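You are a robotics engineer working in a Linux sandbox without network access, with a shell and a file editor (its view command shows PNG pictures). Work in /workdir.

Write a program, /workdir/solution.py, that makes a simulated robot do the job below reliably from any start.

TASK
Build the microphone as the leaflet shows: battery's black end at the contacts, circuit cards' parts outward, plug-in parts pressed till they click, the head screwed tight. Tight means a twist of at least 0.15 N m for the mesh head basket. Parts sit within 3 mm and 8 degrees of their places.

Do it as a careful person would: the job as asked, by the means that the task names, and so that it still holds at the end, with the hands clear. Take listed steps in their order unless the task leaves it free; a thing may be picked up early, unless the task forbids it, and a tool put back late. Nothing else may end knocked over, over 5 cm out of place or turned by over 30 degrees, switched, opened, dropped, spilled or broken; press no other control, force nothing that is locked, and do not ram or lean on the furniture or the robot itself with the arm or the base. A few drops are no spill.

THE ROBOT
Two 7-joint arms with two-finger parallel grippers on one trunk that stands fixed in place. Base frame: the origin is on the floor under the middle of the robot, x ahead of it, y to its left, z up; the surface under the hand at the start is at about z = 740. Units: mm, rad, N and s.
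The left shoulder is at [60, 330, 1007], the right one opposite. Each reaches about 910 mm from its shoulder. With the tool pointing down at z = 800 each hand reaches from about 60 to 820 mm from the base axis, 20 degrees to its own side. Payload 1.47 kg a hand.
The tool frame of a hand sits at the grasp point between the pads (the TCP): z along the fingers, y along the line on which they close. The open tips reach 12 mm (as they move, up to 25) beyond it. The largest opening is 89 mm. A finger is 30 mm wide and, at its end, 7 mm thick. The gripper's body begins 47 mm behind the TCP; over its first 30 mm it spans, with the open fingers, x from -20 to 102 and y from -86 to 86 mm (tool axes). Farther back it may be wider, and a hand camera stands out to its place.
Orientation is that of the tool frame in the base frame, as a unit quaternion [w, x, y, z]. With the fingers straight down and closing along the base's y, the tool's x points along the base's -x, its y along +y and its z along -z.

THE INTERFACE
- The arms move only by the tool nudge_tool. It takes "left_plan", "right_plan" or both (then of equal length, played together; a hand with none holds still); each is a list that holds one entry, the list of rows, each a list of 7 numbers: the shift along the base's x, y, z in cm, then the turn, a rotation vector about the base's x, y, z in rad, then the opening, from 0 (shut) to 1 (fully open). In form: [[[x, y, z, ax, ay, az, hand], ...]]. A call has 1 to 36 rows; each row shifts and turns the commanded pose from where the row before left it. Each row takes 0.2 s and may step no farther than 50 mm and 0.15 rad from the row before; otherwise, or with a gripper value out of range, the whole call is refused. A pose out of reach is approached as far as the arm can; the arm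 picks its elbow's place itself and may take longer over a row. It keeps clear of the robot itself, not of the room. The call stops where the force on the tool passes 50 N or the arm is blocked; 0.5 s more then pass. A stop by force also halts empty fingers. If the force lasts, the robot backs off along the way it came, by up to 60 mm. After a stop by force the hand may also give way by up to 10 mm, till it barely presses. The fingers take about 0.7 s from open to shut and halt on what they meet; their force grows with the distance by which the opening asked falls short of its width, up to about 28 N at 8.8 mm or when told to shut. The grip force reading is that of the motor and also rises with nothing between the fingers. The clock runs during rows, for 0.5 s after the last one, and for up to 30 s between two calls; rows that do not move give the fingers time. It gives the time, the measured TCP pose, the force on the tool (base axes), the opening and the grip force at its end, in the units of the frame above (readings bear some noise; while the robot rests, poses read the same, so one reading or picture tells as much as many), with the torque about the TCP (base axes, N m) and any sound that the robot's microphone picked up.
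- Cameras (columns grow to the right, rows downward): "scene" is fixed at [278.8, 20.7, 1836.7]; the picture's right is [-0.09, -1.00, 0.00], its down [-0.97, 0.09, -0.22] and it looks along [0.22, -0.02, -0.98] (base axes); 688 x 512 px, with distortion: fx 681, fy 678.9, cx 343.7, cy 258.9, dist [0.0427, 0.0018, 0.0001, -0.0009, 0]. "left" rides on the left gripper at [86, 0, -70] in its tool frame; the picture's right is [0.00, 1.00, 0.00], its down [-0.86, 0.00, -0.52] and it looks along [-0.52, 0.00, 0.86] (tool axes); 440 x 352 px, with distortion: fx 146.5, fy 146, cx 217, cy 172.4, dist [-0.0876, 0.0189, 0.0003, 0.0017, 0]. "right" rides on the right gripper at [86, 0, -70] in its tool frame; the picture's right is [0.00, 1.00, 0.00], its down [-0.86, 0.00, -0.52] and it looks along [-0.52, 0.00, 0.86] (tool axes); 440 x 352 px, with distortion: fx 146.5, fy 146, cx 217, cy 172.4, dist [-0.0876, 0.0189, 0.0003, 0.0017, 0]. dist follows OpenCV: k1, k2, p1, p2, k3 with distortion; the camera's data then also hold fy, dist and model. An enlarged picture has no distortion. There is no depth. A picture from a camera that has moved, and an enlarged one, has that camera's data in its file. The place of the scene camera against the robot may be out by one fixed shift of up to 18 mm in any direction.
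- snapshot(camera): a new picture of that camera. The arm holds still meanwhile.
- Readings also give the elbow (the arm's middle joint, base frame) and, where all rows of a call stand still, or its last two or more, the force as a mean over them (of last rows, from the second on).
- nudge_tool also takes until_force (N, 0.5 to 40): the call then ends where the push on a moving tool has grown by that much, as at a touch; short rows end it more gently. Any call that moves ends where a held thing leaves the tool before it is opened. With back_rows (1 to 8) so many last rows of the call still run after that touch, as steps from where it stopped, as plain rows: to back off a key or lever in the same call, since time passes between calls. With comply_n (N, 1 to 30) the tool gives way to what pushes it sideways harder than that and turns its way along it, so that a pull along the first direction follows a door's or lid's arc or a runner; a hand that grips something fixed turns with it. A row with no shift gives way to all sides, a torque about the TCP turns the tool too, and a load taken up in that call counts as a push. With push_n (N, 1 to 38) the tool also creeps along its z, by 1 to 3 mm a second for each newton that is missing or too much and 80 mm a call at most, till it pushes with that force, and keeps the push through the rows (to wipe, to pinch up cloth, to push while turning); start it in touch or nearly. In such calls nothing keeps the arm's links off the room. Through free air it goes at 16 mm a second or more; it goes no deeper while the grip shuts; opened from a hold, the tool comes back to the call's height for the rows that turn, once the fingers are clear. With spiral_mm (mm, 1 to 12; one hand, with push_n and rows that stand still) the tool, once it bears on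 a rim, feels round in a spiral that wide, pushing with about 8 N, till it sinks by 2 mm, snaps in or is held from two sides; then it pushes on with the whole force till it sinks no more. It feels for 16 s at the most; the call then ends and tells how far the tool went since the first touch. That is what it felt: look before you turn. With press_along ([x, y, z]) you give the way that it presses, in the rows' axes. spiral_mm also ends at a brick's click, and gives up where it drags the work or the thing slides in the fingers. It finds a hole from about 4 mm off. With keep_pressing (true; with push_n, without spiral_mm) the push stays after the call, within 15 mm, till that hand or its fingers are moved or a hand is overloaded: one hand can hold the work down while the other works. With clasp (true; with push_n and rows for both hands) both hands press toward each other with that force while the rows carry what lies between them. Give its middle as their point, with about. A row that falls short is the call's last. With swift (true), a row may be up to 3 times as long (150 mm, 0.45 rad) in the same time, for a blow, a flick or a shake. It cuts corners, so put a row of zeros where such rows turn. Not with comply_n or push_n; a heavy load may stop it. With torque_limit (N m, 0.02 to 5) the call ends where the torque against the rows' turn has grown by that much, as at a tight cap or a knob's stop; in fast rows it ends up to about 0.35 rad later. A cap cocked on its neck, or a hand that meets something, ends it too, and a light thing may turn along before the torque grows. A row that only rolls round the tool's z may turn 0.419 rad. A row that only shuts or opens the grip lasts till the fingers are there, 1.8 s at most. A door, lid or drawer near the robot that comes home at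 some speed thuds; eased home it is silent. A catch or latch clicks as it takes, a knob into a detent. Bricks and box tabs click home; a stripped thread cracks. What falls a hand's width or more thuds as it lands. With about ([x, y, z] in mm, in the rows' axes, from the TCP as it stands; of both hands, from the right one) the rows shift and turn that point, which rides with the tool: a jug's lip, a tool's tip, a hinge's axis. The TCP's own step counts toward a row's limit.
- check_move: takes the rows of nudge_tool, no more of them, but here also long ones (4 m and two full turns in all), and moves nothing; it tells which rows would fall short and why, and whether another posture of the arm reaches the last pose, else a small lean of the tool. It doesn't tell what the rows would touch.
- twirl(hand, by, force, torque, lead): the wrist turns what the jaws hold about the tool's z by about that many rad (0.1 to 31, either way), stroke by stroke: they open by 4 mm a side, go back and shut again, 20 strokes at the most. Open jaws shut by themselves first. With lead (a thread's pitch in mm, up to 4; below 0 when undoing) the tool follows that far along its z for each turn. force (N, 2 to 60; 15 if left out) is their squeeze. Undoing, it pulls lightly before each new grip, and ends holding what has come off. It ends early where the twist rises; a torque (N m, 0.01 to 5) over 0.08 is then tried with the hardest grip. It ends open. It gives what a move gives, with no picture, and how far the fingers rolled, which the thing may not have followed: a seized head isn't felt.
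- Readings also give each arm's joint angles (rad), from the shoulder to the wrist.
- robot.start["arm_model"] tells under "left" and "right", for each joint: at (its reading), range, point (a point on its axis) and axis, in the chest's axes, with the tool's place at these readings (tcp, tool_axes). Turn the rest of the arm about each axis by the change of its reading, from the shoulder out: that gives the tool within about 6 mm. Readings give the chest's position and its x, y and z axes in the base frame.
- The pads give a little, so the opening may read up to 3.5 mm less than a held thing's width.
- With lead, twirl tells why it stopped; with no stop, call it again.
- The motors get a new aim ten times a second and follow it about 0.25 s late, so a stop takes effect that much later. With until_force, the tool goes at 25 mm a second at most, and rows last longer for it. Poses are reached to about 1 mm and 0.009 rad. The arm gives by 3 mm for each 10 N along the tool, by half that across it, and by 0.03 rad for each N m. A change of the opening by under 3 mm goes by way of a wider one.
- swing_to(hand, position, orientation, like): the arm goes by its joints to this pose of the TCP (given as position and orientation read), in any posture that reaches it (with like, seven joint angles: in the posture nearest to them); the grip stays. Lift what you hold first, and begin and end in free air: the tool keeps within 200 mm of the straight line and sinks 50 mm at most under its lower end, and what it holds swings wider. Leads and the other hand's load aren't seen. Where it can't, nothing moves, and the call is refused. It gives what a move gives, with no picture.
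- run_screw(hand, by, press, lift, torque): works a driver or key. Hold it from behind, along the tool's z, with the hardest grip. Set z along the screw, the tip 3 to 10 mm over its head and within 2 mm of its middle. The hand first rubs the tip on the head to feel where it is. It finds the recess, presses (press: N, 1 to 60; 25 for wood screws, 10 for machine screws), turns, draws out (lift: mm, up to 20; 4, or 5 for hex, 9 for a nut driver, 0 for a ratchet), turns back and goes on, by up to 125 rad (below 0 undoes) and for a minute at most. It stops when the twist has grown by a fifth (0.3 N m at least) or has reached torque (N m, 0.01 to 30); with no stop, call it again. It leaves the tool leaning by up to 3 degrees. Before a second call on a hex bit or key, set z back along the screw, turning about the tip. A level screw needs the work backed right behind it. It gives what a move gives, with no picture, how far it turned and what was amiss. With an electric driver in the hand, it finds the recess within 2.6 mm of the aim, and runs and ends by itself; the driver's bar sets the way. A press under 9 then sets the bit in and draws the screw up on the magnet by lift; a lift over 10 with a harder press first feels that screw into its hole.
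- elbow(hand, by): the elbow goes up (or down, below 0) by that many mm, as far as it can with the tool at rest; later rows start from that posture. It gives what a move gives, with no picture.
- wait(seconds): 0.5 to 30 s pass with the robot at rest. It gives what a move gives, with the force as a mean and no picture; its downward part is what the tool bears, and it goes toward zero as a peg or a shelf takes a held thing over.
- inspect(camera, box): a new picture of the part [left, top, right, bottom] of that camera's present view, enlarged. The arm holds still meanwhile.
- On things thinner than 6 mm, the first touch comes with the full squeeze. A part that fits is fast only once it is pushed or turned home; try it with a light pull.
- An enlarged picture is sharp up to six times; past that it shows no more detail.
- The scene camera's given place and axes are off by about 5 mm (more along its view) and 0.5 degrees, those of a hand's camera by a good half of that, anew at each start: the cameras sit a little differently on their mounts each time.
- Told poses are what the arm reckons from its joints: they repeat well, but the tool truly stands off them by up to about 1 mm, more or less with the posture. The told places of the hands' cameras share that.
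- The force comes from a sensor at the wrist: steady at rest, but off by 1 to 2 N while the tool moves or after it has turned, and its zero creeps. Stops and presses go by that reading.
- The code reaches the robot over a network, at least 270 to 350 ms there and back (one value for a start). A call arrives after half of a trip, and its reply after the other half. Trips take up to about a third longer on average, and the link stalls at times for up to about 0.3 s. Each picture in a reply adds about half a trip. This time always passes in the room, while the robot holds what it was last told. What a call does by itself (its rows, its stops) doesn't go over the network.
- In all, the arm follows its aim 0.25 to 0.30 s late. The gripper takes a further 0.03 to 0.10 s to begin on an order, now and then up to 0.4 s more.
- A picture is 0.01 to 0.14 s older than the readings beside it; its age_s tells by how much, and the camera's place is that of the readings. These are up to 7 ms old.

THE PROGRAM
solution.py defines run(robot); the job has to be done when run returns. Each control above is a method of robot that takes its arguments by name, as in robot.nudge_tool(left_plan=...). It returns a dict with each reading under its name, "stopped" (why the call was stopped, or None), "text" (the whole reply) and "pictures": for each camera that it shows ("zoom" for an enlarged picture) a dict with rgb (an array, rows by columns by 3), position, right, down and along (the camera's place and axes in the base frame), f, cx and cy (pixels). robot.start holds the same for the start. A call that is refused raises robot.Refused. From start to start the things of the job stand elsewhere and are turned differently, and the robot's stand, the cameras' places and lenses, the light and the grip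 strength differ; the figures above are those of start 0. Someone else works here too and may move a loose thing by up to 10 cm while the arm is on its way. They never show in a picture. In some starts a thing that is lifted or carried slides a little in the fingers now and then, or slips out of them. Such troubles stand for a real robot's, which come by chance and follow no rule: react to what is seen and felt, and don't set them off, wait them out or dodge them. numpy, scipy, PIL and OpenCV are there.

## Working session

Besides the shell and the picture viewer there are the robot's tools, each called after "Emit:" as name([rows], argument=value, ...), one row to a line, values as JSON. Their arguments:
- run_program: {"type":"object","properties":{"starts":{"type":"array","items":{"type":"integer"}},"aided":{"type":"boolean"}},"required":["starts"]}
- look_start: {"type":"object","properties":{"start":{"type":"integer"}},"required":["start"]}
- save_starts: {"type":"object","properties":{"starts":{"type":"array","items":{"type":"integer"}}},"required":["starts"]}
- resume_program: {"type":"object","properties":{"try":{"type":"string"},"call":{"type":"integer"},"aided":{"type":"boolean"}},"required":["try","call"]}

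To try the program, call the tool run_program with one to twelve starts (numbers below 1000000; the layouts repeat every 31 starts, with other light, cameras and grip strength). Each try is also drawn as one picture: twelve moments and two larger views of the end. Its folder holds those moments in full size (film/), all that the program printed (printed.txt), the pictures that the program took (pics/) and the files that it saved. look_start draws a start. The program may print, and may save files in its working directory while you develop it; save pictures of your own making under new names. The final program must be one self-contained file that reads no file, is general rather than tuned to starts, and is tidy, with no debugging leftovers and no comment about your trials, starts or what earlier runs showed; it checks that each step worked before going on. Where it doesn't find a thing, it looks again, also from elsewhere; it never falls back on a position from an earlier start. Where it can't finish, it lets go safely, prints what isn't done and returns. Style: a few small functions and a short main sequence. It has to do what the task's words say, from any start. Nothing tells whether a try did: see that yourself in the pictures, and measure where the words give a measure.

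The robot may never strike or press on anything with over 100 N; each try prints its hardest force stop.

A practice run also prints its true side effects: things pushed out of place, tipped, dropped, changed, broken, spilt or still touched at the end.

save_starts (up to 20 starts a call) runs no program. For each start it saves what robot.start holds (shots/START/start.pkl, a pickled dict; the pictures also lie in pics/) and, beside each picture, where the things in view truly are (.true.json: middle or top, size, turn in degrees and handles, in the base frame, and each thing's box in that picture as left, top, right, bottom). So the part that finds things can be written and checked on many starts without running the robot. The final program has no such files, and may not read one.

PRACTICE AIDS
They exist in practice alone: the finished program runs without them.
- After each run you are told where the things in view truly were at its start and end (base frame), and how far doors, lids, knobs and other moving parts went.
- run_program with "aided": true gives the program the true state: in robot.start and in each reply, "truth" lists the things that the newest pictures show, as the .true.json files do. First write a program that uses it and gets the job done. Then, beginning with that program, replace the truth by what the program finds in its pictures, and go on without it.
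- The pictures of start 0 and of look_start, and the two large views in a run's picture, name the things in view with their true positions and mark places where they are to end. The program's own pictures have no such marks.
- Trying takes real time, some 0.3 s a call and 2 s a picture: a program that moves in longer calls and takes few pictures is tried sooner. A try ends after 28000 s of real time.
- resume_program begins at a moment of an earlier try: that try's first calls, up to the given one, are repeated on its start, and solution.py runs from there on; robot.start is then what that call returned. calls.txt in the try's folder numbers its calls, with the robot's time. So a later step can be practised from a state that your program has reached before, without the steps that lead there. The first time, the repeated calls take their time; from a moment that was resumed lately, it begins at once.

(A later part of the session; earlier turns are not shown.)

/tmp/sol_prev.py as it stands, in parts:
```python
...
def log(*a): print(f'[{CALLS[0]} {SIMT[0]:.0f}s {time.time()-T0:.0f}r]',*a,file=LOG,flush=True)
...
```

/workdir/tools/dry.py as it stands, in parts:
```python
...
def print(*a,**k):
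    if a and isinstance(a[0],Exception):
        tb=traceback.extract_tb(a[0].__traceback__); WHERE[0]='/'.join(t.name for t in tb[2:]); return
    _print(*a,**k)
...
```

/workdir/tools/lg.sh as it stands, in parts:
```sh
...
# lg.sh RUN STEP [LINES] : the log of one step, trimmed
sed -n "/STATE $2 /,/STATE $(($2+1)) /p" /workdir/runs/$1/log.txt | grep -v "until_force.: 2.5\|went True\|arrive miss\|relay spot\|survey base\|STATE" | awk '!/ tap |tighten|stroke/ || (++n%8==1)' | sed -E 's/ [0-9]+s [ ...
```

```bash
cd /workdir; cat src/i_job.py
```

```text
# ---------------------------------------------------------------- where a part comes from and where it goes

def clear_height(bench, step):
    """How far above its seat a part must hang to clear what is built."""
    points = place(inverse(step.seat), bench.base.shape.points)
    return points[norm(points[:, :2]) < norm(SHAPES[step.kind].corners[:, :2]).max() + 3, 2].max()


def source_site(bench, part):
    return Site(bench.space(part), part.pose @ likenesses(part.kind), 25, 35, (20, 12, 6))


def skew_site(bench, part):
    """The source, for grips that are a little askew; a loose part comes round to them as the fingers shut."""
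    steps = np.random.default_rng(bench.surveys).uniform(-1, 1, (500, 6)) * [5, 5, 0, 0.27, 0.27, 0.27]
    poses = [nudged(T, step, part.shape.centre) for T, step in zip(itertools.cycle(part.pose @ likenesses(part.kind)), steps)]
    return Site(bench.space(part), poses, 15, 25, (20, 13), 3 + 10 * norm(steps[:, 3:]) ** 2)


def seat_site(bench, part, step):
    likes = likenesses(part.kind)[:None if any(hand.load for hand in bench.hands) else 24]
    poses = [bench.base.pose @ shifted(step.seat, drop * Z) @ likes for drop in step.drops]
    return Site(bench.space(part), np.vstack(poses), clear_height(bench, step) - step.drops[0] + 15, 0, (8,),
                np.repeat(2.5 * np.arange(len(poses)), len(likes)))


def relay_sites(bench, part, step):
    """Sites on the mat where a part may be laid down, to be taken again with a better grip."""
    likes, lying = likenesses(part.kind), np.array(rests(part.kind)[::3] + rests(part.kind)[-1:])
    costs = np.array([0.3 * wobble(part.kind, T) - 0.5 * T[2, 2] for T in lying])
    lying, costs = lying[costs < 6], costs[costs < 6]
    for spot in bench.free_spots(part):
        site = Site(bench.space(part), (spot @ lying[:, None] @ likes).reshape(-1, 4, 4), 35, 0, (10,))
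        onward = onward_costs(bench.hands, grips(part.kind), site, seat_site(bench, part, step)).reshape(len(lying), -1)
        site.costs = np.repeat(costs + np.minimum(onward.min(axis=1), 20 - 4 * lying[:, 2, 2]), len(likes))
        log('relay spot', spot[:3, 3], 'onward', np.isfinite(onward.min(axis=1)).sum(), 'of', len(lying), onward.min()) #DEV
        yield site


def first_plan(hands, families, sites, *before):
    """The best plan for the first of these sites that has a good one, else the best of all."""
    plans = []
    for site in sites:
        plans += filter(None, [best_plan(hands, families, *before, site)])
        if plans and plans[-1].cost < 18:
            break
    return cheapest(plans)


def takings(bench, hand, part, step):
    """The plans with which this hand could set in a card that it takes, by the board, from the other hand."""
    on_board = [family for family in grips(part.kind) if family.width != CARD_PARTS.width]
    return all_plans(hand, on_board + corner_grips(), seat_site(bench, part, step))


def roundabout_plans(bench, part, step):
    """Plans to take a part for a new grip: a card by way of the other hand, any other by way of the mat."""
    source = source_site(bench, part)
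    if part.kind != "card":
        return [first_plan(bench.hands, grips(part.kind), relay_sites(bench, part, step), source)]
    return [best_pass(bench.space(part), all_plans(hand, grips(part.kind) + corner_grips(), source),
                      takings(bench, hand.other, part, step))[0] for hand in bench.hands]


def cheapest(plans):
    return min(filter(None, plans), key=lambda plan: plan.cost, default=None)


def choose(bench, step):
    """The part to take for this step and the plan for it; a twin is left for the step that it suits better."""
    parts = [part for part in bench.loose if part.kind == step.kind]
    steps = [other for other in STEPS if other.kind == step.kind][-len(parts):]
    plans = [[best_plan(bench.hands, grips(step.kind), source_site(bench, part), seat_site(bench, part, other))
              for other in steps] for part in parts]
    first, *_ = min(itertools.permutations(range(len(parts))), key=lambda order: sum(
        plans[k][turn_].cost if plans[k][turn_] else 30 for turn_, k in enumerate(order)))
    part, plan = parts[first], plans[first][0]
    if plan is None or plan.cost > 14:
        plan = cheapest([plan, *roundabout_plans(bench, part, step)])
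    if plan is None and part.examined and part not in bench.in_holders:
        plan = best_plan(bench.hands, grips(part.kind), skew_site(bench, part))
    return part, plan


# ---------------------------------------------------------------- taking

@contextlib.contextmanager
def remembering(hand, stand):
    """Makes later plans avoid a stand at which something went wrong."""
    try:
        yield
    except Setback:
        hand.failed_at.append(stand.pose)
        raise


@contextlib.contextmanager
def backing_out(hand, opening, stand):
    """Opens the hand and draws it back to a stand if something goes wrong."""
    try:
        yield
    except Setback:
        hand.load = None
        hand.grip(opening)
        hand.line(stand, 12)
        raise


def stand_off(space, goal, opening):
    """The nearest pose behind goal in which the open hand is clear of everything."""
    options = [backed(goal, distance) for distance in range(20, 130, 8)]
    mouth = balls((-10, 10), np.linspace(-0.5, 0.5, 7) * opening, tip(opening) - np.array([3, 20]), 3)
    return options[np.argmax(space.beside(carried(options, np.vstack([hand_balls(opening), mouth]))) > 8)]


def look_at(bench, thing):
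    """Brings a hand to where it sees a thing from near; gives the hand and two views."""
    centre, space, leans = thing.centre, bench.space(), itertools.product(range(0, 360, 30), (-40, -15, 0, 25, 50))
    tools = np.array([backed(pose(centre) @ turn(Z, yaw) @ turn(Y, lean) @ DOWN, 45 + thing.shape.radius) for yaw, lean in leans])
    options = [(hand, *reach_costs(hand, space, tools, 20)) for hand in bench.hands]
    room = room_costs(space, tools, 60, 60)
    hand, costs, joints = min(options, key=lambda option: (option[1] + room).min())
    k = np.argmin(costs + room)
    if not np.isfinite(costs[k] + room[k]):
        raise Setback("no hand gets near the %s" % thing.kind)
    stand = Stand(tools[k], joints[k], 60)
    hand.failed_at.append(stand.pose)
    return hand, bench.use(hand).two_views(space, stand, centre + thing.shape.radius * np.vstack([np.eye(3), -np.eye(3)]))[0]


def places_across(bench, hand):
    """Poses from which the other hand sees the held part's foot from a new side, a card from its face; the best first."""
    part, space, tools, costs = hand.load, bench.space(headroom=80).plus(hand.bulk()), [], []
    foot = place(part.pose, part.shape.points[part.shape.points[:, 2] < 30][::17])
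    blockers = [(hand_shape(round(hand.opening)), hand.pose), (bench.base.shape, bench.base.pose)]
    way, back_cost = (part.pose[:3, 1], 1.5) if part.kind == "card" else (hand.pose[:3, 1], 0)
    for back, askew, rise, distance in itertools.product((0, 1), (-55, -30, 0, 30, 55), (12, 25, 40), (190, 290, 420)):
        toward = turn(Z, heading(way) + 180 * back + askew)
        eye = part.pose[:3, 3] - distance * (toward @ turn(Y, rise))[:3, 0]
        hidden = np.any([shape.hides(place(inverse(T), foot), place(inverse(T), eye)) for shape, T in blockers], axis=0)
        for swing, lean, roll in itertools.product((-40, 0, 40), (20, 55), range(0, 360, 90)):
            T = turn(Z, swing) @ toward @ turn(Y, -lean) @ turn(Z, roll) @ DOWN
            T = shifted(T, eye - place(T, CAMERA[:3, 3]))
            right, down, along = place(inverse(T @ CAMERA), part.pose[:3, 3])
            if abs(right) < 0.9 * along and -0.7 * along < down < 0:
                tools.append(T)
                costs.append((askew / 45) ** 2 + (distance / 300) ** 2 + (rise / 45) ** 2 + 6 * hidden.mean() + back * back_cost)
    tools = np.array(tools)
    gaps = np.min([space.gap(carried(pose(lift * Z) @ tools, hand.other.balls()), 35) for lift in (0, 90, 180)], axis=0)
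    costs = np.where(gaps > 30, costs + reach_costs(hand.other, space, tools, 20)[0], np.inf)
    log('across', np.isfinite(costs).sum(), '%.1f' % costs.min(), place(inverse(part.pose) @ tools[costs.argmin()], CAMERA[:3, 3])) #DEV
    return distinct(part.shape, tools[np.argsort(costs)[:np.isfinite(costs).sum()]], 180, np.inf, 3)


def look_across(bench, hand, step):
    """The other hand's view of the held part over its seat, if it can get one; the desk base fixes the camera's place."""
    other, part, base = hand.other, hand.load, bench.base
    foot = part.shape.corners[part.shape.corners[:, 2] < 65]
    others = [(hand_shape(round(hand.opening)), hand.pose), (part.shape, part.pose), *bench.others(base)]
    for T in places_across(bench, hand):
        bench.parked.discard(other)
        try:
            other.travel(bench.space(headroom=80), T)
        except Setback as setback:
            print(setback)
            continue
        wide = other.view(place(base.pose, SHAPES["base"].corners))
        close = other.view(np.vstack([place(part.pose, foot), place(base.pose @ step.seat, foot)]))
        seen = fit(base.shape, base.pose, [wide, close], trust(2.5, 0.3), others, 4.0)
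        seen = fit(base.shape, seen, [close], trust(0.6, 0.05), others, 1.0)
        log('   base across', difference(base.pose, seen, step.seat[:3, 3]) * [1, 1, 1, 57, 57, 57], np.round(support(base.shape, seen, [close], others), 2)) #DEV
        if support(base.shape, seen, [close], others)[0] > 0.33:
            close.camera = base.pose @ inverse(seen) @ close.camera
            close.blockers += [others[0], (base.shape, base.pose)]
            dumpview(close, 'across_%d' % CALLS[0], kind=part.kind, T=part.pose, base=base.pose, built=BUILT[:], holder=(hand.opening, hand.pose)) #DEV
            return [close]
    return []


def check_hold(hand, across=()):
    """Sees where the part sits in the fingers now, unless they hide it; across are views by the other hand."""
    part, closing, held = hand.load, hand.pose[:3, 1], place(hand.pose, (tip(hand.width) - 6) * Z)
    foot = part.corners[part.shape.corners[:, 2] < 20]
    views = [*across, *[hand.view(points).unblocked(1) for points in (part.corners, foot)[:1 + (part.shape.radius > 35)]]]
    if support(part.shape, part.pose, views)[1] < 15:
        return log('hold hidden', hand.opening) #DEV
        return
    level = unit(np.cross(closing, Z + 0.01 * X))
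    axes = np.c_[level, closing, np.cross(level, closing)]

    def fitted(T, shift, tilt, reach):
        T = fit(part.shape, T, views, trust(shift, tilt, axes, held - place(T, part.shape.centre)), reach=reach)
        return Guess(support(part.shape, T, views)[0], T, 0)

    steady, slid = fitted(part.pose, (0.4, 0.3, 0.5), (0.6, 1.5, 0.6), 2.0), [part.pose]
    if steady.score < 0.5:
        views = [*across, hand.view(part.corners, 25).unblocked(1)]
        slid = [nudged(part.pose, np.r_[-fall * Z, swing * closing], place(inverse(part.pose), held))
                for fall in (-14, -7, 0, 7) for swing in np.radians(range(-60, 61, 15))]
    slid = max((fitted(T, (1, 0.3, 4), (0.6, 10, 0.6), 8.0) for T in slid), key=lambda guess: guess.score)
    askew = fitted(slid.pose, (1, 0.3, 2), 5, 8.0)
    guesses, doubt = [steady, slid, askew], min(1, 200 / (support(part.shape, slid.pose, views)[1] + 1))
    if across and part.kind == "card":
        guesses.append(fitted(slid.pose @ pose(2 * part.shape.centre * Z) @ turn(Y, 180), (1, 0.3, 2), 2, 2.0))
    best, _ = max(zip(guesses, (0, 0.08 * doubt, 0.13 * doubt, 0.15)), key=lambda pair: pair[0].score - pair[1])
    log('hold' + ' X' * len(across), np.round([g.score for g in guesses], 2), '%.1f' % doubt, hand.opening, difference(hand.grasp, inverse(hand.pose) @ best.pose, part.shape.centre) * [1, 1, 1, 57, 57, 57]) #DEV
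    dumpview(views[0], 'hold_%d' % CALLS[0], kind=part.kind, T=best.pose, T1=slid.pose, T0=part.pose) #DEV
    if best.score < 0.3:
        hand.misses = np.inf
        raise Setback("the %s is not held as it should be" % part.kind)
    part.pose, hand.grasp = best.pose, inverse(hand.pose) @ best.pose


def close_on(hand, part, goal, width):
    """Moves the open fingers in to goal and shuts them on the part."""
    hand.line(goal, 6, until_force=6)
    log('at part', difference(goal, hand.pose)[:3], hand.force) #DEV
    short, points = norm(hand.pose[:3, 3] - goal[:3, 3]), place(inverse(hand.pose) @ part.pose, part.shape.points)
    if short > 3:
        if short > 7 or np.all(points[np.abs(points[:, 0]) < 13, 2] > tip(width) - 6):
            raise Setback("the fingers did not get round the %s" % part.kind)
        hand.line(backed(hand.aim, 1))
    hand.grip(0)
    if not hand.spans(width):
        raise Setback("the fingers did not close on the %s" % part.kind)


def draw_up(hand, height, force):
    """Raises the held part, slowly at first; tells whether it came free with less than this force."""
    start = hand.aim
    for rise, stride in ((3, 0.6), (height, 6)):
        hand.line(shifted(start, rise * Z), stride, until_force=force)
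        if hand.stopped:
            return False
    return True


def lift_out(bench, hand):
    """Raises the held part till it is clear of its surroundings."""
    part, heights = hand.load, np.arange(22, 100, 8)
    points = place(part.pose, part.shape.points[::3])
    gaps = bench.space().beside(carried([pose(height * Z) for height in heights], np.c_[points, np.zeros(len(points))]))
    part.fast = not draw_up(hand, heights[np.argmax(gaps > 3)], 8)
    if part.fast:
        part.lost_at, part.pose = part.centre, None
        raise Setback("the %s did not come free" % part.kind)


def seize(hand, part, plan, stand, goal):
    """Goes in from stand to goal and grips the part; if that fails, the hand lets go and draws back."""
    end = place(plan.grip, tip(plan.width) * Z)
    hand.arrive(stand, tip(plan.width) * Z, goal[:3, 2])
    with backing_out(hand, plan.stand.opening, stand):
        close_on(hand, part, shifted(hand.aim, goal[:3, 3] - stand[:3, 3]), plan.width)
    play = difference(inverse(plan.grip), inverse(hand.pose) @ part.pose, end)
    hand.load, hand.grasp, hand.width = part, nudged(inverse(plan.grip), play * [1, 0, 1, 0, 1, 0], end), plan.width
    hand.misses = 0


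def take(bench, part, plan):
    """Looks at the part and picks it up, unless it lies otherwise than the plan had it."""
    hand, (goal, _, opening) = bench.use(plan.hand), plan.stand
    part.pose = seen = nearest_likeness(part.kind, part.pose, goal @ inverse(plan.grip))
    stand, grip = plan.stand._replace(pose=stand_off(bench.space(), goal, opening)), inverse(seen) @ goal
    bench.examine(hand, part, *hand.two_views(bench.space(), stand, part.corners))
    change, goal = difference(seen, part.pose, part.shape.centre), part.pose @ grip
    room = room_costs(bench.space(part), goal[None], plan.width, opening, 0.7)[0]
    if norm(change[:3]) > 8 or norm(change[3:]) > 0.2 or not np.isfinite(room):
< truncated lines 271-367 >
...m_costs(space, pose((30 - height) * Z) @ tools, hand.width, hand.width + 10))
    hand.travel(space, tools[k], joints[k])
    hand.line(shifted(hand.aim, (2 - space.above(carried([hand.aim], hand_balls(hand.width)))[0]) * Z), 6, until_force=4)
    let_go(hand, hand.width + 10)
    part.pose = None


def height_above(bench, part, step):
    return (inverse(bench.base.pose @ step.seat) @ part.pose)[2, 3]


def move_to_height(bench, hand, step, height, stride, **options):
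    """Moves the held part straight up or down, as the desk base stands, to this height above its seat."""
    way = (height - height_above(bench, hand.load, step)) * bench.base.pose[:3, 2]
    return hand.line(shifted(hand.aim, way), stride, **options)


def tap_in(bench, hand, step):
    """Taps the held part gently on the rim, a little aside each time, till it dips in."""
    move_to_height(bench, hand, step, step.entry + 3.5, 4, until_force=3)
    start, start_height = hand.aim, height_above(bench, hand.load, step)
    rim, pitch, aside, drift = -np.inf, (0.55, 0.2, 0) if step.kind == "card" else 0.45, 0, 0
    for count in range(1, 26):
        free = move_to_height(bench, hand, step, step.entry - 6, 0.7, until_force=2.5)
        height = height_above(bench, hand.load, step)
        rim = max(rim, height)
        log('tap', count, 'height %.1f' % (height - step.entry), (inverse(bench.base.pose @ step.seat) @ hand.load.pose)[:2, 3], hand.force) #DEV
        if free or height < max(rim - 3, step.entry - 3):
            return
        drift += 0.4 * (difference(start, hand.pose, hand.grasp[:3, 3])[:3] - aside) * [1, 1, 0]
        aside = bench.base.pose[:3, :3] @ (np.sqrt(count) * turn(Z, 137.5 * count)[:3, 0] * pitch)
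        if not hand.line(shifted(start, aside - drift + (rim + 1.5 - start_height) * Z), 2, until_force=4):
            return


def feel_home(bench, hand, step, drop):
    """Lowers the held part to drop above its seat and presses it if need be; tells whether it got there."""
    part = hand.load

    def left():
        return height_above(bench, part, step) - drop

    if step.entry > drop:
        tap_in(bench, hand, step)
    free = not bench.clicked and move_to_height(bench, hand, step, drop - 1, 4, until_force=4)
    log('touch: left %.1f of %.1f' % (left(), step.entry - drop), hand.force) #DEV
    if free and not drop and move_to_height(bench, hand, step, -6, 1, until_force=3):
        return bench.clicked
    if left() > 3 and step.kind in ("card", "basket"):
        return left() + drop < step.drops[-1] + 3
    if not bench.clicked and left() > 3:
        dumpview(hand.view(part.corners), 'touch_%d' % CALLS[0], kind=part.kind, T=part.pose) #DEV
        hand.push(14 if step.clicks else 10, spiral_mm=3)
    elif not drop:
        hand.push(7)
    for force in (14, 22, 30) if step.clicks else ():
        if not bench.clicked and -6 < left() < step.entry - 2:
            hand.push(force)
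    if norm(hand.force) > 10:
        hand.push(4)
    log('pushed: left %.1f' % left(), bench.sounds, hand.force, difference(bench.base.pose @ step.seat, part.pose) * [1, 1, 1, 57, 57, 57]) #DEV
    return bench.clicked if step.clicks else left() < 3


def insert(bench, hand, step, stand):
    """Carries the held part to its place and sets it in; tells whether it went home."""
    part, base, clear = hand.load, bench.base, clear_height(bench, step)
    off = inverse(base.pose @ step.seat) @ stand.pose @ hand.grasp
    like = nearest_likeness(part.kind, np.eye(4), off)
    hand.grasp, drop = hand.grasp @ inverse(like), round(off[2, 3] - like[2, 3])
    part.pose = hand.pose @ hand.grasp

    def above(height):
        return base.pose @ shifted(step.seat, height * Z) @ inverse(hand.grasp)

    mouth = place(base.pose @ step.seat, lathe((min(part.shape.size[0], 50) + 10, step.entry)))
    wide, close = hand.two_views(bench.space(), stand._replace(pose=above(clear + 14)),
                                 place(base.pose, SHAPES["base"].corners), mouth)
    bench.refit_base(wide, close)
    check_hold(hand, look_across(bench, hand, step))
    bench.park(hand.other)
    if not np.isfinite(room_costs(bench.space(), above(drop)[None], hand.width, stand.opening, 1.5)[0]):
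        raise Setback("the %s has shifted in the fingers" % part.kind)
    hand.line(above(clear + 11), until_force=8)
    hand.arrive(above(clear + 3), hand.grasp[:3, 3], -base.pose[:3, 2])
    if not feel_home(bench, hand, step, drop):
        height = height_above(bench, part, step)
        if draw_up(hand, clear + 14 - height, 7 if height < drop + 4 else 12):
            return False
    let_go(hand, stand.opening)
    return True


def seen_at_seat(bench, hand, part, step, views):
    """The pose in which a part shows in its seat or on top of it; None if it does not."""
    base, shape, heights = bench.base, part.shape, list(range(0, step.entry + 6, 6))
    wide = [hand.view(place(base.pose, SHAPES["base"].corners))]
    base.pose = fit(base.shape, base.pose, wide + list(views), trust((5, 5, 0.3), (0.1, 0.1, 2)), bench.others(base, part), 8.0)
    others, seat = bench.others(part), base.pose @ step.seat
    fits = [fit(shape, shifted(seat, height * Z), views, trust((0.5, 0.5, 3), 2), others, 4.0) for height in heights]
    doubts = [0.04 * (height > 0) + 0.0015 * height for height in heights]
    if support(shape, fits[0], views, others)[0] < 0.45 or shape.size[2] < 20:
        sights = bench.sights([(hand, view) for view in views], place(seat, shape.centre), part)
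        poses = [shifted(T, (height + 3) * Z) for T in leanings(shape, seat) for height in heights[:1] + heights[-2:]]
        fits += [T for T in fit_likeliest(shape, poses, sights, others) if judge(shape, T, sights, others).quality > 0.2]
        doubts += [0.1] * (len(fits) - len(heights))
    shares, lengths = np.array([support(shape, T, views, others) for T in fits]).T
    shares = shares * np.minimum(1, 1.3 * lengths / (lengths[0] + 1)) - doubts
    T = fits[np.argmax(shares)]
    log('SEAT', part.kind, np.round(shares, 2), difference(seat, T, part.shape.centre) * [1, 1, 1, 57, 57, 57], truthrel(part.kind, step.seat)) #DEV
    dumpview(views[-1], 'seat_%d' % CALLS[0], kind=part.kind, T=T) #DEV
    return T if max(shares) > 0.45 else None


def check_seat(bench, hand, part, step, highest):
    """Makes sure that a part sits upright and no higher than this above its seat, from a second place if in doubt."""
    def sits():
        return part.pose is not None and height_above(bench, part, step) < highest and angle(part.pose[:3, 2], Z) < 6

    seat = bench.base.pose @ step.seat
    part.pose = first = seen_at_seat(bench, hand, part, step, [hand.view(place(seat, part.shape.corners))])
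    if not sits():
        part.pose = seat if first is None else first
        hand, views = look_at(bench, part)
        second = seen_at_seat(bench, hand, part, step, views)
        part.pose = first if second is None else second
    if not sits():
        raise Setback("the %s does not sit in its place" % part.kind)


def leave_snapped(bench, loaded, step):
    """Lets go of a part that snapped in before it was pressed; it is then sought at its seat."""
    part = next(part for part in bench.loose if part.kind == step.kind)
    for hand in loaded:
        let_go(hand, hand.width + 8)
    part.fast, part.pose, part.lost_at = True, None, place(bench.base.pose, step.seat[:3, 3])
    bench.sounds.clear()


def regrip(bench, hand, step, held):
    """Passes a card to the other hand, or lays the part down, so that it can be gripped anew."""
    part, met, plan = hand.load, None, None
    if hand.misses < 7 and part.kind == "card":
        giving = Plan(0, hand, held.poses[0], held.width, None)
        _, met = best_pass(bench.space(), [giving], takings(bench, hand.other, part, step))
    elif hand.misses < 7:
        plan = first_plan([hand], [held], relay_sites(bench, part, step))
    if met:
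        log('===== hand over', ['%.1f slope %.0f' % (p.width, angle(p.stand.pose[:3, 2], -Z)) for p in met]) #DEV
        with remembering(hand.other, met[1].stand):
            hand_over(bench, *met)
    elif plan:
        log('===== relay', part.kind, '%.1f' % plan.cost, 'slope %.0f' % angle(plan.stand.pose[:3, 2], -Z)) #DEV
        with remembering(hand, plan.stand):
            set_down(bench, hand, plan.stand)
    else:
        log('===== put away', part.kind) #DEV
        put_away(bench, hand)


def deliver(bench, hand, step):
    """Sets the held part in and gives it, unless this grip won't do."""
    part, held = bench.use(hand).load, Grips(inverse(hand.grasp)[None], np.zeros(1), hand.width)
    site = seat_site(bench, part, step)
    site.slack, hand.misses = 1.0, hand.misses + 1
    plan = best_plan([hand], [held], site) if hand.misses < 4 else None
    if not plan:
        return regrip(bench, hand, step, held)
    with remembering(hand, plan.stand):
        if not insert(bench, hand, step, plan.stand):
            raise Setback("the %s does not go in" % part.kind)
        if step.clicks and not bench.clicked:
            raise Setback("the %s has not clicked" % part.kind)
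    if not step.clicks:
        check_seat(bench, hand, part, step, 9 if step.kind == "basket" else 3)
    log('SEATED', part.kind, truthrel(part.kind, step.seat) if hand.view(part.corners) else 0) #DEV
    return part


# ---------------------------------------------------------------- screwing the head on

TWIST = 0.28  # N m with which the basket is screwed tight


def screw_grip(lean):
    """The tool's pose in the basket's frame."""
    return pose(42 * Z) @ turn(Y, lean) @ DOWN


def screw_plan(bench, basket):
    """The hand, its lean and its stand at the start of the easiest stroke of 120 degrees round the basket."""
    space, options = bench.space(basket), []
    for hand, lean in itertools.product(bench.hands, (0, -12, 12, -25, 25, -40, 40)):
        tools = np.array([basket.pose @ turn(Z, -yaw) @ screw_grip(lean) for yaw in range(0, 360, 8)])
        costs, joints = reach_costs(hand, space, tools, 10, 50)
        costs += room_costs(space, tools, 51, 66) + 9 * (np.abs(joints - np.roll(joints, 1, axis=0)).max(axis=1) > 1)
        worst = np.max([np.roll(costs, -k) for k in range(16)], axis=0)
        options.append((worst.min(), hand, lean, Stand(tools[worst.argmin()], joints[worst.argmin()], 66)))
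    cost, *plan = min(options, key=lambda option: option[0])
    log('screw plan', cost, plan[0].name, plan[1]) #DEV
    if not np.isfinite(cost):
        raise Setback("no hand reaches the basket")
    return plan


def tighten(hand, stroke, twist):
    """Turns bit by bit with the hardest grip; tells whether the twist got high enough."""
    hand.grip(0)
    for degrees in np.arange(1.3, 36, 1.3):
        hand.glide([stroke(degrees)])
        log('   tighten %.1f %.3f' % (degrees, twist()), hand.force) #DEV
        if twist() > TWIST:
            return True
    return False


def screw_tight(bench, basket, step):
    """Screws the basket down stroke by stroke; gives True once it is tight and seen in its place."""
    basket.pose = bench.base.pose @ shifted(step.seat, 4 * Z)
    hand, lean, stand = screw_plan(bench, basket)
    with remembering(bench.use(hand), stand):
        views, = hand.two_views(bench.space(), stand._replace(pose=backed(stand.pose, 65)), basket.corners)
        seen = fit(basket.shape, basket.pose, views, trust(2, 0.2), bench.others(basket), 4.0)
        log('basket seen', difference(basket.pose, seen), support(basket.shape, seen, views, bench.others(basket))) #DEV
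        start, basket.pose = shifted(stand.pose, difference(basket.pose, seen, 42 * Z)[:3]), seen
        hand.arrive(start, np.zeros(3), start[:3, 2])
        start, axis, idle = hand.aim, basket.pose[:3, 2], hand.torque

        def stroke(degrees):
            return nudged(start, np.r_[-degrees / 120 * axis, -np.radians(degrees) * axis])

        def twist():
            return (hand.torque - idle) @ axis

        tight = firm = False
        for count in range(30):
            idle = hand.torque
            if firm:
                tight, firm = tighten(hand, stroke, twist), False
            else:
                hand.grip(45)
                firm = not hand.glide([stroke(degrees) for degrees in range(8, 121, 8)], torque_limit=0.13) or twist() > 0.12
            log('stroke', count, 'twist %.3f' % twist(), hand.force, hand.opening, hand.stopped[:70]) #DEV
            gripped = hand.opening > 46
            hand.grip(stand.opening)
            if tight or not gripped or not hand.line(start):
                break
        hand.line(backed(hand.aim, 65), 12)
        if not tight:
            raise Setback("the basket is not tight yet")
    check_seat(bench, hand, basket, step, 3.5)
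    return True


# ---------------------------------------------------------------- the job

TRIES = 40  # for each step of the leaflet


def persist(bench, action, *arguments):
    """Repeats an action, whatever goes wrong in between, till it gives a result."""
    for _ in range(TRIES):
        try:
            result = action(bench, *arguments)
            if result:
                return result
        except bench.setbacks as setback:
            print(setback)
            log('SETBACK', setback) #DEV
    raise Setback("giving up")


def prepare(bench):
    """Gets to know the bench and the cameras."""
    if bench.base.pose is None:
        bench.uncalibrated = sorted(bench.first_look(), key=lambda pair: norm(pair[0].arm.shoulder - bench.base.centre))
    while bench.uncalibrated:
        bench.calibrate(*bench.uncalibrated[-1])
        bench.uncalibrated.pop()
    bench.survey()
    return bench.surveys > 1 or all(part.pose is not None for part in bench.loose)


def advance(bench, step):
    """Does the next thing toward a step of the leaflet; gives the part once it sits in its place."""
    loaded = [hand for hand in bench.hands if hand.load]
    if step.clicks and bench.clicked:
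        return leave_snapped(bench, loaded, step)
    if bench.stale:
        return bench.survey()
    return deliver(bench, loaded[0], step) if loaded else fetch(bench, step)


def build(bench, step):
    part = persist(bench, advance, step)
    if step.kind == "basket":
        persist(bench, screw_tight, part, step)
    bench.build_in(part, step.seat)


def withdraw(bench):
    """Lays down what is still held and takes the hands out of the way."""
    for hand in bench.hands:
        if hand.load:
            put_away(bench, hand)
        bench.park(hand)
    return True


def run(robot):
    bench, steps = Bench(robot), list(STEPS)
    with contextlib.suppress(Setback):
        persist(bench, prepare)
        while steps:
            build(bench, steps[0])
            steps.pop(0)
    with contextlib.suppress(Setback):
        if bench.base.pose is not None:
            persist(bench, withdraw)
    print("Not done: " + ", ".join(step.kind for step in steps) if steps else "The microphone is built.")
```

```bash
cd /workdir; sed -n 364,530p runs/034_start34/log.txt | grep -v "until_force.: 2.5\|went True\|arrive miss\|relay spot\|survey base" | awk '!/ tap |tighten/ || (++n%8==1)' | sed -E 's/ [0-9]+s [0-9]+r\]/]/; s/ +/ /g; s/nudge_tool//; s/; the commanded.*//; s/stopped in row/row/; s/the force on the tool changed by as much as was asked.*/touch/' | cut -c1-190 | head -110; cat runs/034_start34/printed.txt | tail -8
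```

```text
[581] STATE 12 at call 581
[581] ===== brass ring right 2.8 51.6 [ 0. -0.29 2.9 ] lean 15 slope 15 71.6
[587] examine brass ring ['3039/0.43', '3039/0.43'] 1 sup 0.75 (634.7,-194.4,760.7) yaw 29.6 z(0.001,-0.007,1.00) [ 0.67 -0.19 -0.22 0.37 0.05 -0. ]
[589] at part [-0.23 -0.4 -0.98] [0.1 0.1 0. ]
[593] hold [0.72 0.85 0.86] 0.4 51.4 [ 0.9 0.08 -0.74 0.26 0.18 -0.02]
[594]  {} {'stopped': 'row 11 (right hand): the held thing left the tool
[594] SETBACK the brass ring slipped out of the fingers
[624] base found 0.5901170341873001 (664.3,-17.1,744.6) yaw -70.2 z(0.001,-0.004,1.00)
[624] survey brass ring 0.56 basket 0.42 (BAD e8 t0)
[624] ===== brass ring right 2.2 51.6 [ 0. -0.94 0.49] lean 15 slope 12 71.6
[630] examine brass ring ['3225/0.46', '3225/0.46'] 3 sup 0.69 (636.0,-168.3,759.9) yaw -178.8 z(0.028,0.441,0.90) [ 1.33 -0.18 -1.01 0.89 0.71 -0.37]
[634] at part [ 1.03 -0.5 0.03] [-0.2 0. 0.1]
[638] hold [0.76 0.87 0.9 ] 0.4 52.5 [ 0.54 0.11 -1.46 -1.01 0.36 0.46]
[644] refit base [0.47 0.6 ] [-0.75 -1.73 -0.35 -0.07 -0.07 -0.07] [-0.05 0.29 0.48] (663.5,-18.5,748.1) yaw -70.2 z(-0.000,-0.003,1.00)
[644] across 168 4.5 [-169.6 76.68 38.16]
[647] base across [ 0.75 -0.12 1.2 0.11 -0.15 0.11] [ 0.57 928.2 ]
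[648] hold X [0.64 0.62 0.62] 0.2 52.5 [-1.11 -0.06 1.2 0.03 -0.18 -0.1 ]
[656] tap 1 height -5.6 [-0.54 -0.55] [-0.1 -0.2 -0.2]
[657] touch: left -0.7 of 13.0 [ 0.8 -0.1 0.4]
[657] pushed: left -0.7 [] [ 0.8 -0.1 0.4] [-0. 0.09 1.33 -0.21 0.48 0.24]
[661] SEAT brass ring [0.86 0.83 0.56 0.43 0.74] [-0.24 0.31 1.34 -0.23 -0.31 0.45] TRUE off [-0.59 0.32 1.05] yaw -42 tilt 0 foot 135
[662] SEATED brass ring TRUE off [-0.59 0.32 1.05] yaw -42 tilt 0 foot 135
[662] STATE 13 at call 662
[662] ===== basket right 0.3 50.8 [ 0. -4.21 19.79] lean 15 slope 15 70.8
[667] examine basket ['3259/0.52', '3412/0.54'] 14 sup 0.53 (492.0,-31.6,750.7) yaw 59.3 z(0.001,0.003,1.00) [ 0.17 -2.69 -4.89 -0.39 -0.25 0. ]
[670] at part [ 0.12 -0.08 -0.85] [ 0.1 -0.3 0.5]
[675] hold [0.65 0.52 0.54] 0.3 51.1 [ 1.18 0.16 0.95 -0.37 -0.84 -0.2 ]
[681] refit base [0.54 0.67] [-0.04 -0.17 0.22 -0.06 -0.16 0.04] [ 0.1 -0.04 0.2 ] (663.5,-18.4,748.8) yaw -70.2 z(-0.001,-0.001,1.00)
[681] across 149 2.2 [-160.95 93.13 39.01]
[684] base across [ 0.62 -1.49 -0.14 0.33 -0.18 0.05] [ 0.59 918.3 ]
[687] hold X [0.49 0.39 0.43] 0.3 51.1 [-1.08 -0.21 1.29 0.1 0.77 0.18]
[693] touch: left -1.2 of 0.0 [ 0.1 0. -0.4]
[693] pushed: left -1.2 [] [ 0.1 0. -0.4] [-0. 0.2 5.76 0.15 0.13 0.18]
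[697] SEAT basket [0.84 0.81 0.8 ] [ 0.19 -0.1 7.4 -0.82 0.73 0.05] TRUE off [0.41 0.32 5.65] yaw 36 tilt 0 foot 148
[698] SEATED basket TRUE off [0.41 0.32 5.65] yaw 36 tilt 0 foot 148
[698] screw plan 0.19465320339101838 left 40
[704] basket seen [-1.37 -1.84 4.02 0. -0. 0. ] (0.5588253993002614, 578.4900178605917)
[710] stroke 0 twist 0.061 [0.9 2. 0.2] 50.4 
[714]  {'torque_limit': 0.13} {'stopped': 'row 11 (left hand): the torque grew by the amount asked
[714] stroke 1 twist 0.000 [-0.3 0.3 0.6] 50.4 row 11 (left hand): the torque grew by the amount asked; th
[725] tighten 10.4 0.070 [-1.9 2.3 0.3]
[733] tighten 20.8 0.040 [-4.7 5.3 0.9]
[741] tighten 31.2 0.070 [-4.7 6.8 2.4]
[744] stroke 2 twist 0.050 [-4.5 7. 2.6] 50.8 
[748] short [-8.5 -6.41 0.34 -0. 0. -0.01] [-0.27 1.1 1.12 1.14 -0.35 1. -1.09]
[748] stroke 3 twist 0.121 [7.9 6.3 1. ] 50.4 
[750] short [7.9 8.88 0.34 0. 0.01 0.01] [ 0.8 0.72 -0.21 1.28 -0.64 0.95 1.5 ]
[751] SETBACK the basket is not tight yet
[751] screw plan 0.19544302486817408 right 40
[757] basket seen [ 6.78 -0.52 -0.37 -0. 0. -0. ] (0.480430833072206, 568.4157868852596)
[761] stroke 0 twist 0.010 [-1.5 1.2 1.7] 51.1 
[765] stroke 1 twist 0.010 [ 0.8 -2.4 0.2] 50.4 
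[769] stroke 2 twist 0.071 [ 5.6 -0.3 0. ] 50.4 
[773] stroke 3 twist -0.030 [ 6.8 -1.3 2.9] 51.1 
[777] stroke 4 twist 0.029 [ 9.6 -2.1 2.4] 50.4 
[781] stroke 5 twist -0.050 [ 8.7 -2.6 0. ] 50.4 
[785] stroke 6 twist 0.010 [ 9.1 -3. -0.4] 50.8 
[789]  {'torque_limit': 0.13} {'stopped': 'row 3 (right hand): the torque grew by the amount asked
[789] stroke 7 twist -0.140 [ 2.3 0.5 -1.9] 50.0 row 3 (right hand): the torque grew by the amount asked; th
[797] tighten 6.5 0.341 [2.6 2.4 0.6]
[797] stroke 8 twist 0.341 [2.6 2.4 0.6] 50.8 
[801] SEAT basket [0.76 0.73 0.69] [ 0.04 -0.36 2.88 1.56 0.1 -0.2 ] TRUE off [0.36 0.65 1.65] yaw 25 tilt 0 foot 143
[801] STATE 14 at call 801
[801] ===== pop filter right 1.9 7.6 [-12.8 15.26 64.5 ] lean 60 slope 60 27.6
[806] examine pop filter ['8410/0.45', '8410/0.45'] 1 sup 0.72 (696.3,-328.9,751.1) yaw -90.2 z(-0.008,-0.005,1.00) [ 2.37 0.51 0.17 0.27 -0.44 -0.03]
[809] at part [ 0.39 -0.69 0.47] [0. 0.3 0.1]
[814] hold [0.7 0.71 0.71] 0.6 7.7 [-0.2 0.16 -0.47 0.09 -0.86 -0.02]
[820] refit base [0.63 0.65] [ 0.58 0.59 0.12 0.13 0.28 -0.07] [-0.03 0.03 0.08] (668.9,-15.5,749.4) yaw -74.6 z(0.006,-0.000,1.00)
[820] across 119 1.1 [-131.68 -110.58 80.83]
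[823] base across [ 0.74 -0.79 -0.57 0.46 -0.42 -0.06] [ 0.58 758.68]
[826] hold X [0.44 0.47 0.48] 0.4 7.7 [-0.77 0.07 0.29 0.03 1.22 0.02]
[834] touch: left 1.0 of 12.0 [-0.6 -0.3 2.7]
[835]  {'until_force': 3} {'stopped': 'row 3 (right hand): touch
[836] push 7 {} [-2.7 -1. 6.7]
[836] pushed: left 0.1 ['snap'] [-2.7 -1. 6.7] [ 0.57 0.75 0.09 0.07 -0.47 -0.49]
[839] SEATED pop filter TRUE off [ 0.47 -0.35 1.08] yaw 0 tilt 0 foot 27
the gain knob is not where it was seen
the brass ring slipped out of the fingers
the basket is not tight yet
done 15 calls 840 sim 1654.4 real 2288 cpu 284
```

View /workdir/runs/034_start34/film.png

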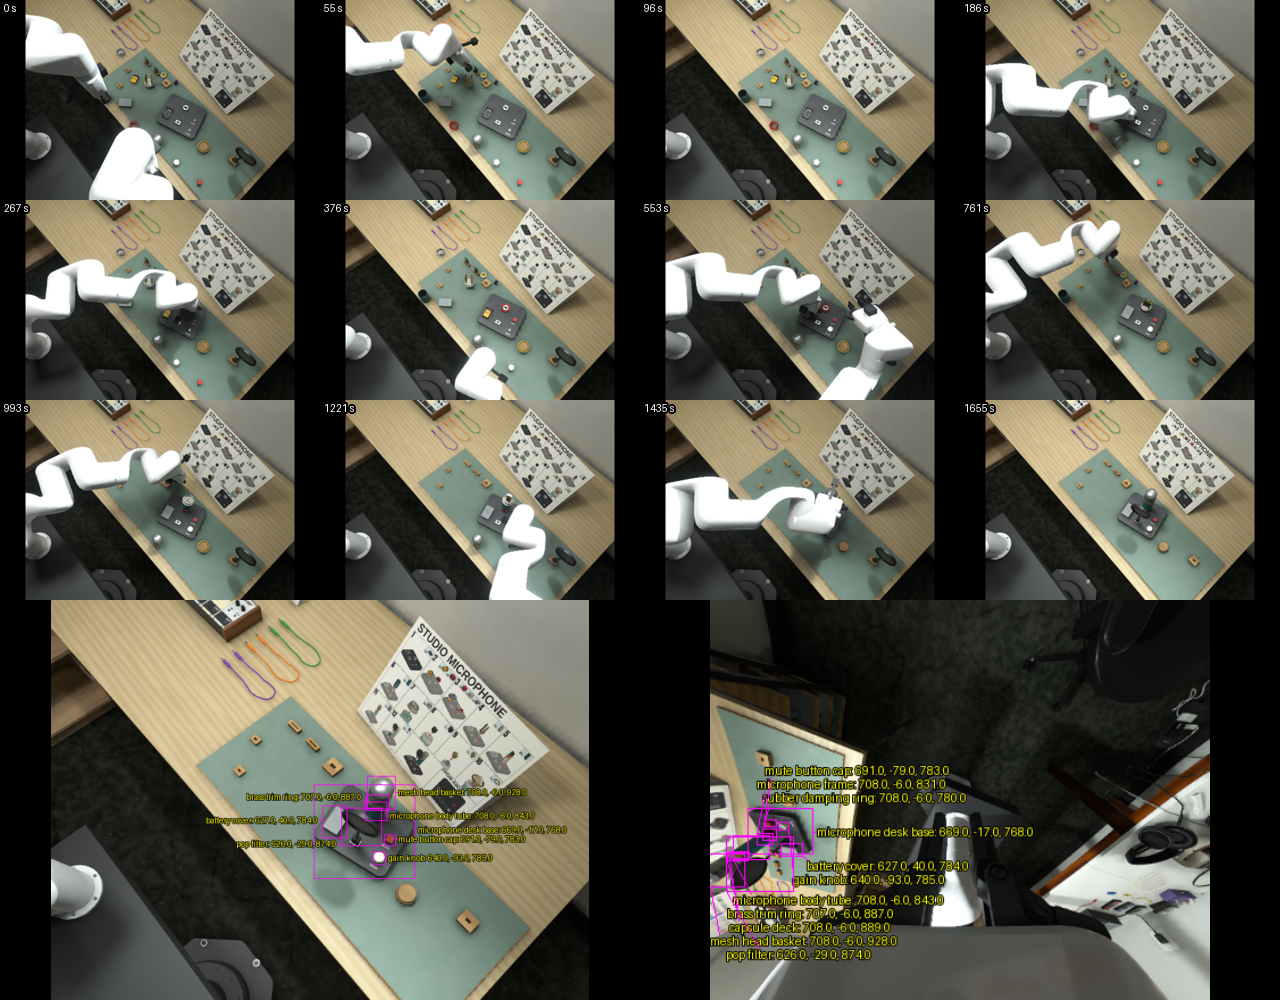

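```bash
cd /workdir; python3 - <<'E'
import glob,re,numpy as np
for f in sorted(glob.glob('runs/0[23]*/log.txt')):
    L=open(f).read().split('\n')
    cur=None
    for l in L:
        if 'screw plan' in l:
            if cur: print(cur)
            cur=f[5:-8]+' '+' '.join(l.split()[-2:])
        elif 'basket seen' in l and cur:
            v=re.findall(r'-?\d+\.?\d*',l.split('basket seen')[1]); cur+=' seen(%s %s) F:'%(v[0],v[1])
        elif ' stroke ' in l and cur:
            v=re.findall(r'\[([^\]]*)\]',l)[1].split(); cur+=' %.0f'%np.hypot(float(v[0]),float(v[1]))
    if cur: print(cur)
E
```

```text
024_start1 right 0 seen(0.31 -0.56) F: 4 5 4 4 4 9 8 9 7 4 1
024_start2 right 0 seen(0.16 -0.12) F: 1 3 2 3 3 3 1 3 3 1 3
025_start3 left 40 seen(-0.79 -0.24) F: 3 3 3 2 1 1 2 1 1 1
027_start11 right 12 seen(1.46 -1.36) F: 3 2 4 2 4 2 1 3 4 1 0
027_start13 right 25 seen(-0.4 0.07) F: 2 1 3 2 3 3 3 2 3 2 2
027_start17 right 0 seen(0.5 -0.18) F: 0 1 3 7 6 5 5 7 6 4 3
027_start5 right 12 seen(-0.73 -0.32) F: 3 4 3 3 4 3 3 4 6 1 1
028_start10 left 12 seen(0.14 -0.37) F: 3 7 7 3 4 4 4 4 2 1
028_start14 left 0 seen(-1.01 -0.21) F: 0 1 2 3 1 4 3 4 0 1 0
028_start3 left 40 seen(0.43 0.34) F: 1 3 1 2 4 4 2 1 3 1 3
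028_start4 right 0 seen(0.53 -0.03) F: 2 1 1 4 1 1 1 1 2 2 0
028_start9 right 25 seen(-0.05 -1.24) F: 3 4 3 3 4 3 5 4 1 7
028_start9 right 25 seen(-1.4 -6.81) F: 1 2
029_start15 right 0 seen(-0.25 0.44) F: 1 1 1 1 4 4 4 1 2 2 0
029_start18 left 12 seen(-1.21 0.58) F: 2 6 2 3 2 2 4 2 1 1 2
029_start6 right 0 seen(0.27 0.55) F: 3 3 3 5 5 6 6 6 5 1 1
029_start7 right 0 seen(-0.92 -1.4) F: 1 4 1 1 4 6 5 7 7 1 4
030_start19 right 40 seen(-1.04 -1.78) F: 1 1 2 1 1 1 1 1 2 4 1 1 2 1 2 3 1 3 1 1 1 2
030_start20 right 0 seen(-0.09 0.14) F: 1 7 3 2 6 6 6 1 5 1 1
030_start22 left 0 seen(0.84 -0.67) F: 2 4 3 3 3 5 6 7 5 2 3
030_start23 right 12 seen(-0.27 -0.03) F: 1 3 1 3 1 1 2 1 1 2 6
033_start31 right 0 seen(0.1 0.31) F: 3 4 3 3 3 7 7 5 8 3 3
033_start35 right 0 seen(0.45 0.63) F: 3 0 0 0 1 1 0 0 2 0 1
033_start36 right 12 seen(-0.71 -0.74) F: 2 4 2 2 4 3 2 2 3 1 1
033_start42 right 12 seen(-0.05 -0.7) F: 2 4 7 6 6 6 8 5 1 1
033_start52 right 12 seen(0.59 -0.45) F: 6 6 6 4 7 4 7 5 9 4 10
033_start55 right 0 seen(-0.48 0.22) F: 1 1 3 3 4 3 3 3 3 0 0
034_start34 left 40 seen(-1.37 -1.84) F: 2 0 8 10
034_start34 right 40 seen(6.78 -0.52) F: 2 3 6 7 10 9 10 2 4
034_start35 right 0 seen(0.64 -0.57) F: 3 3 3 3 6 7 2 2 0 0 1
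034_start36 right 12 seen(-0.29 -0.6) F: 3 3 3 2 1 3 3 1 1 1 1
034_start43 right 12 seen(0.66 -1.11) F: 1 4 2 4 3 3 2 2 2 1 4
034_start44 right 25 seen(-0.43 -0.26) F: 1 1 1 5 3 4 3 1 1 1
034_start48 right 0 seen(-0.55 -0.24) F: 2 1 0 3 3 2 0 3 2 1 1
```

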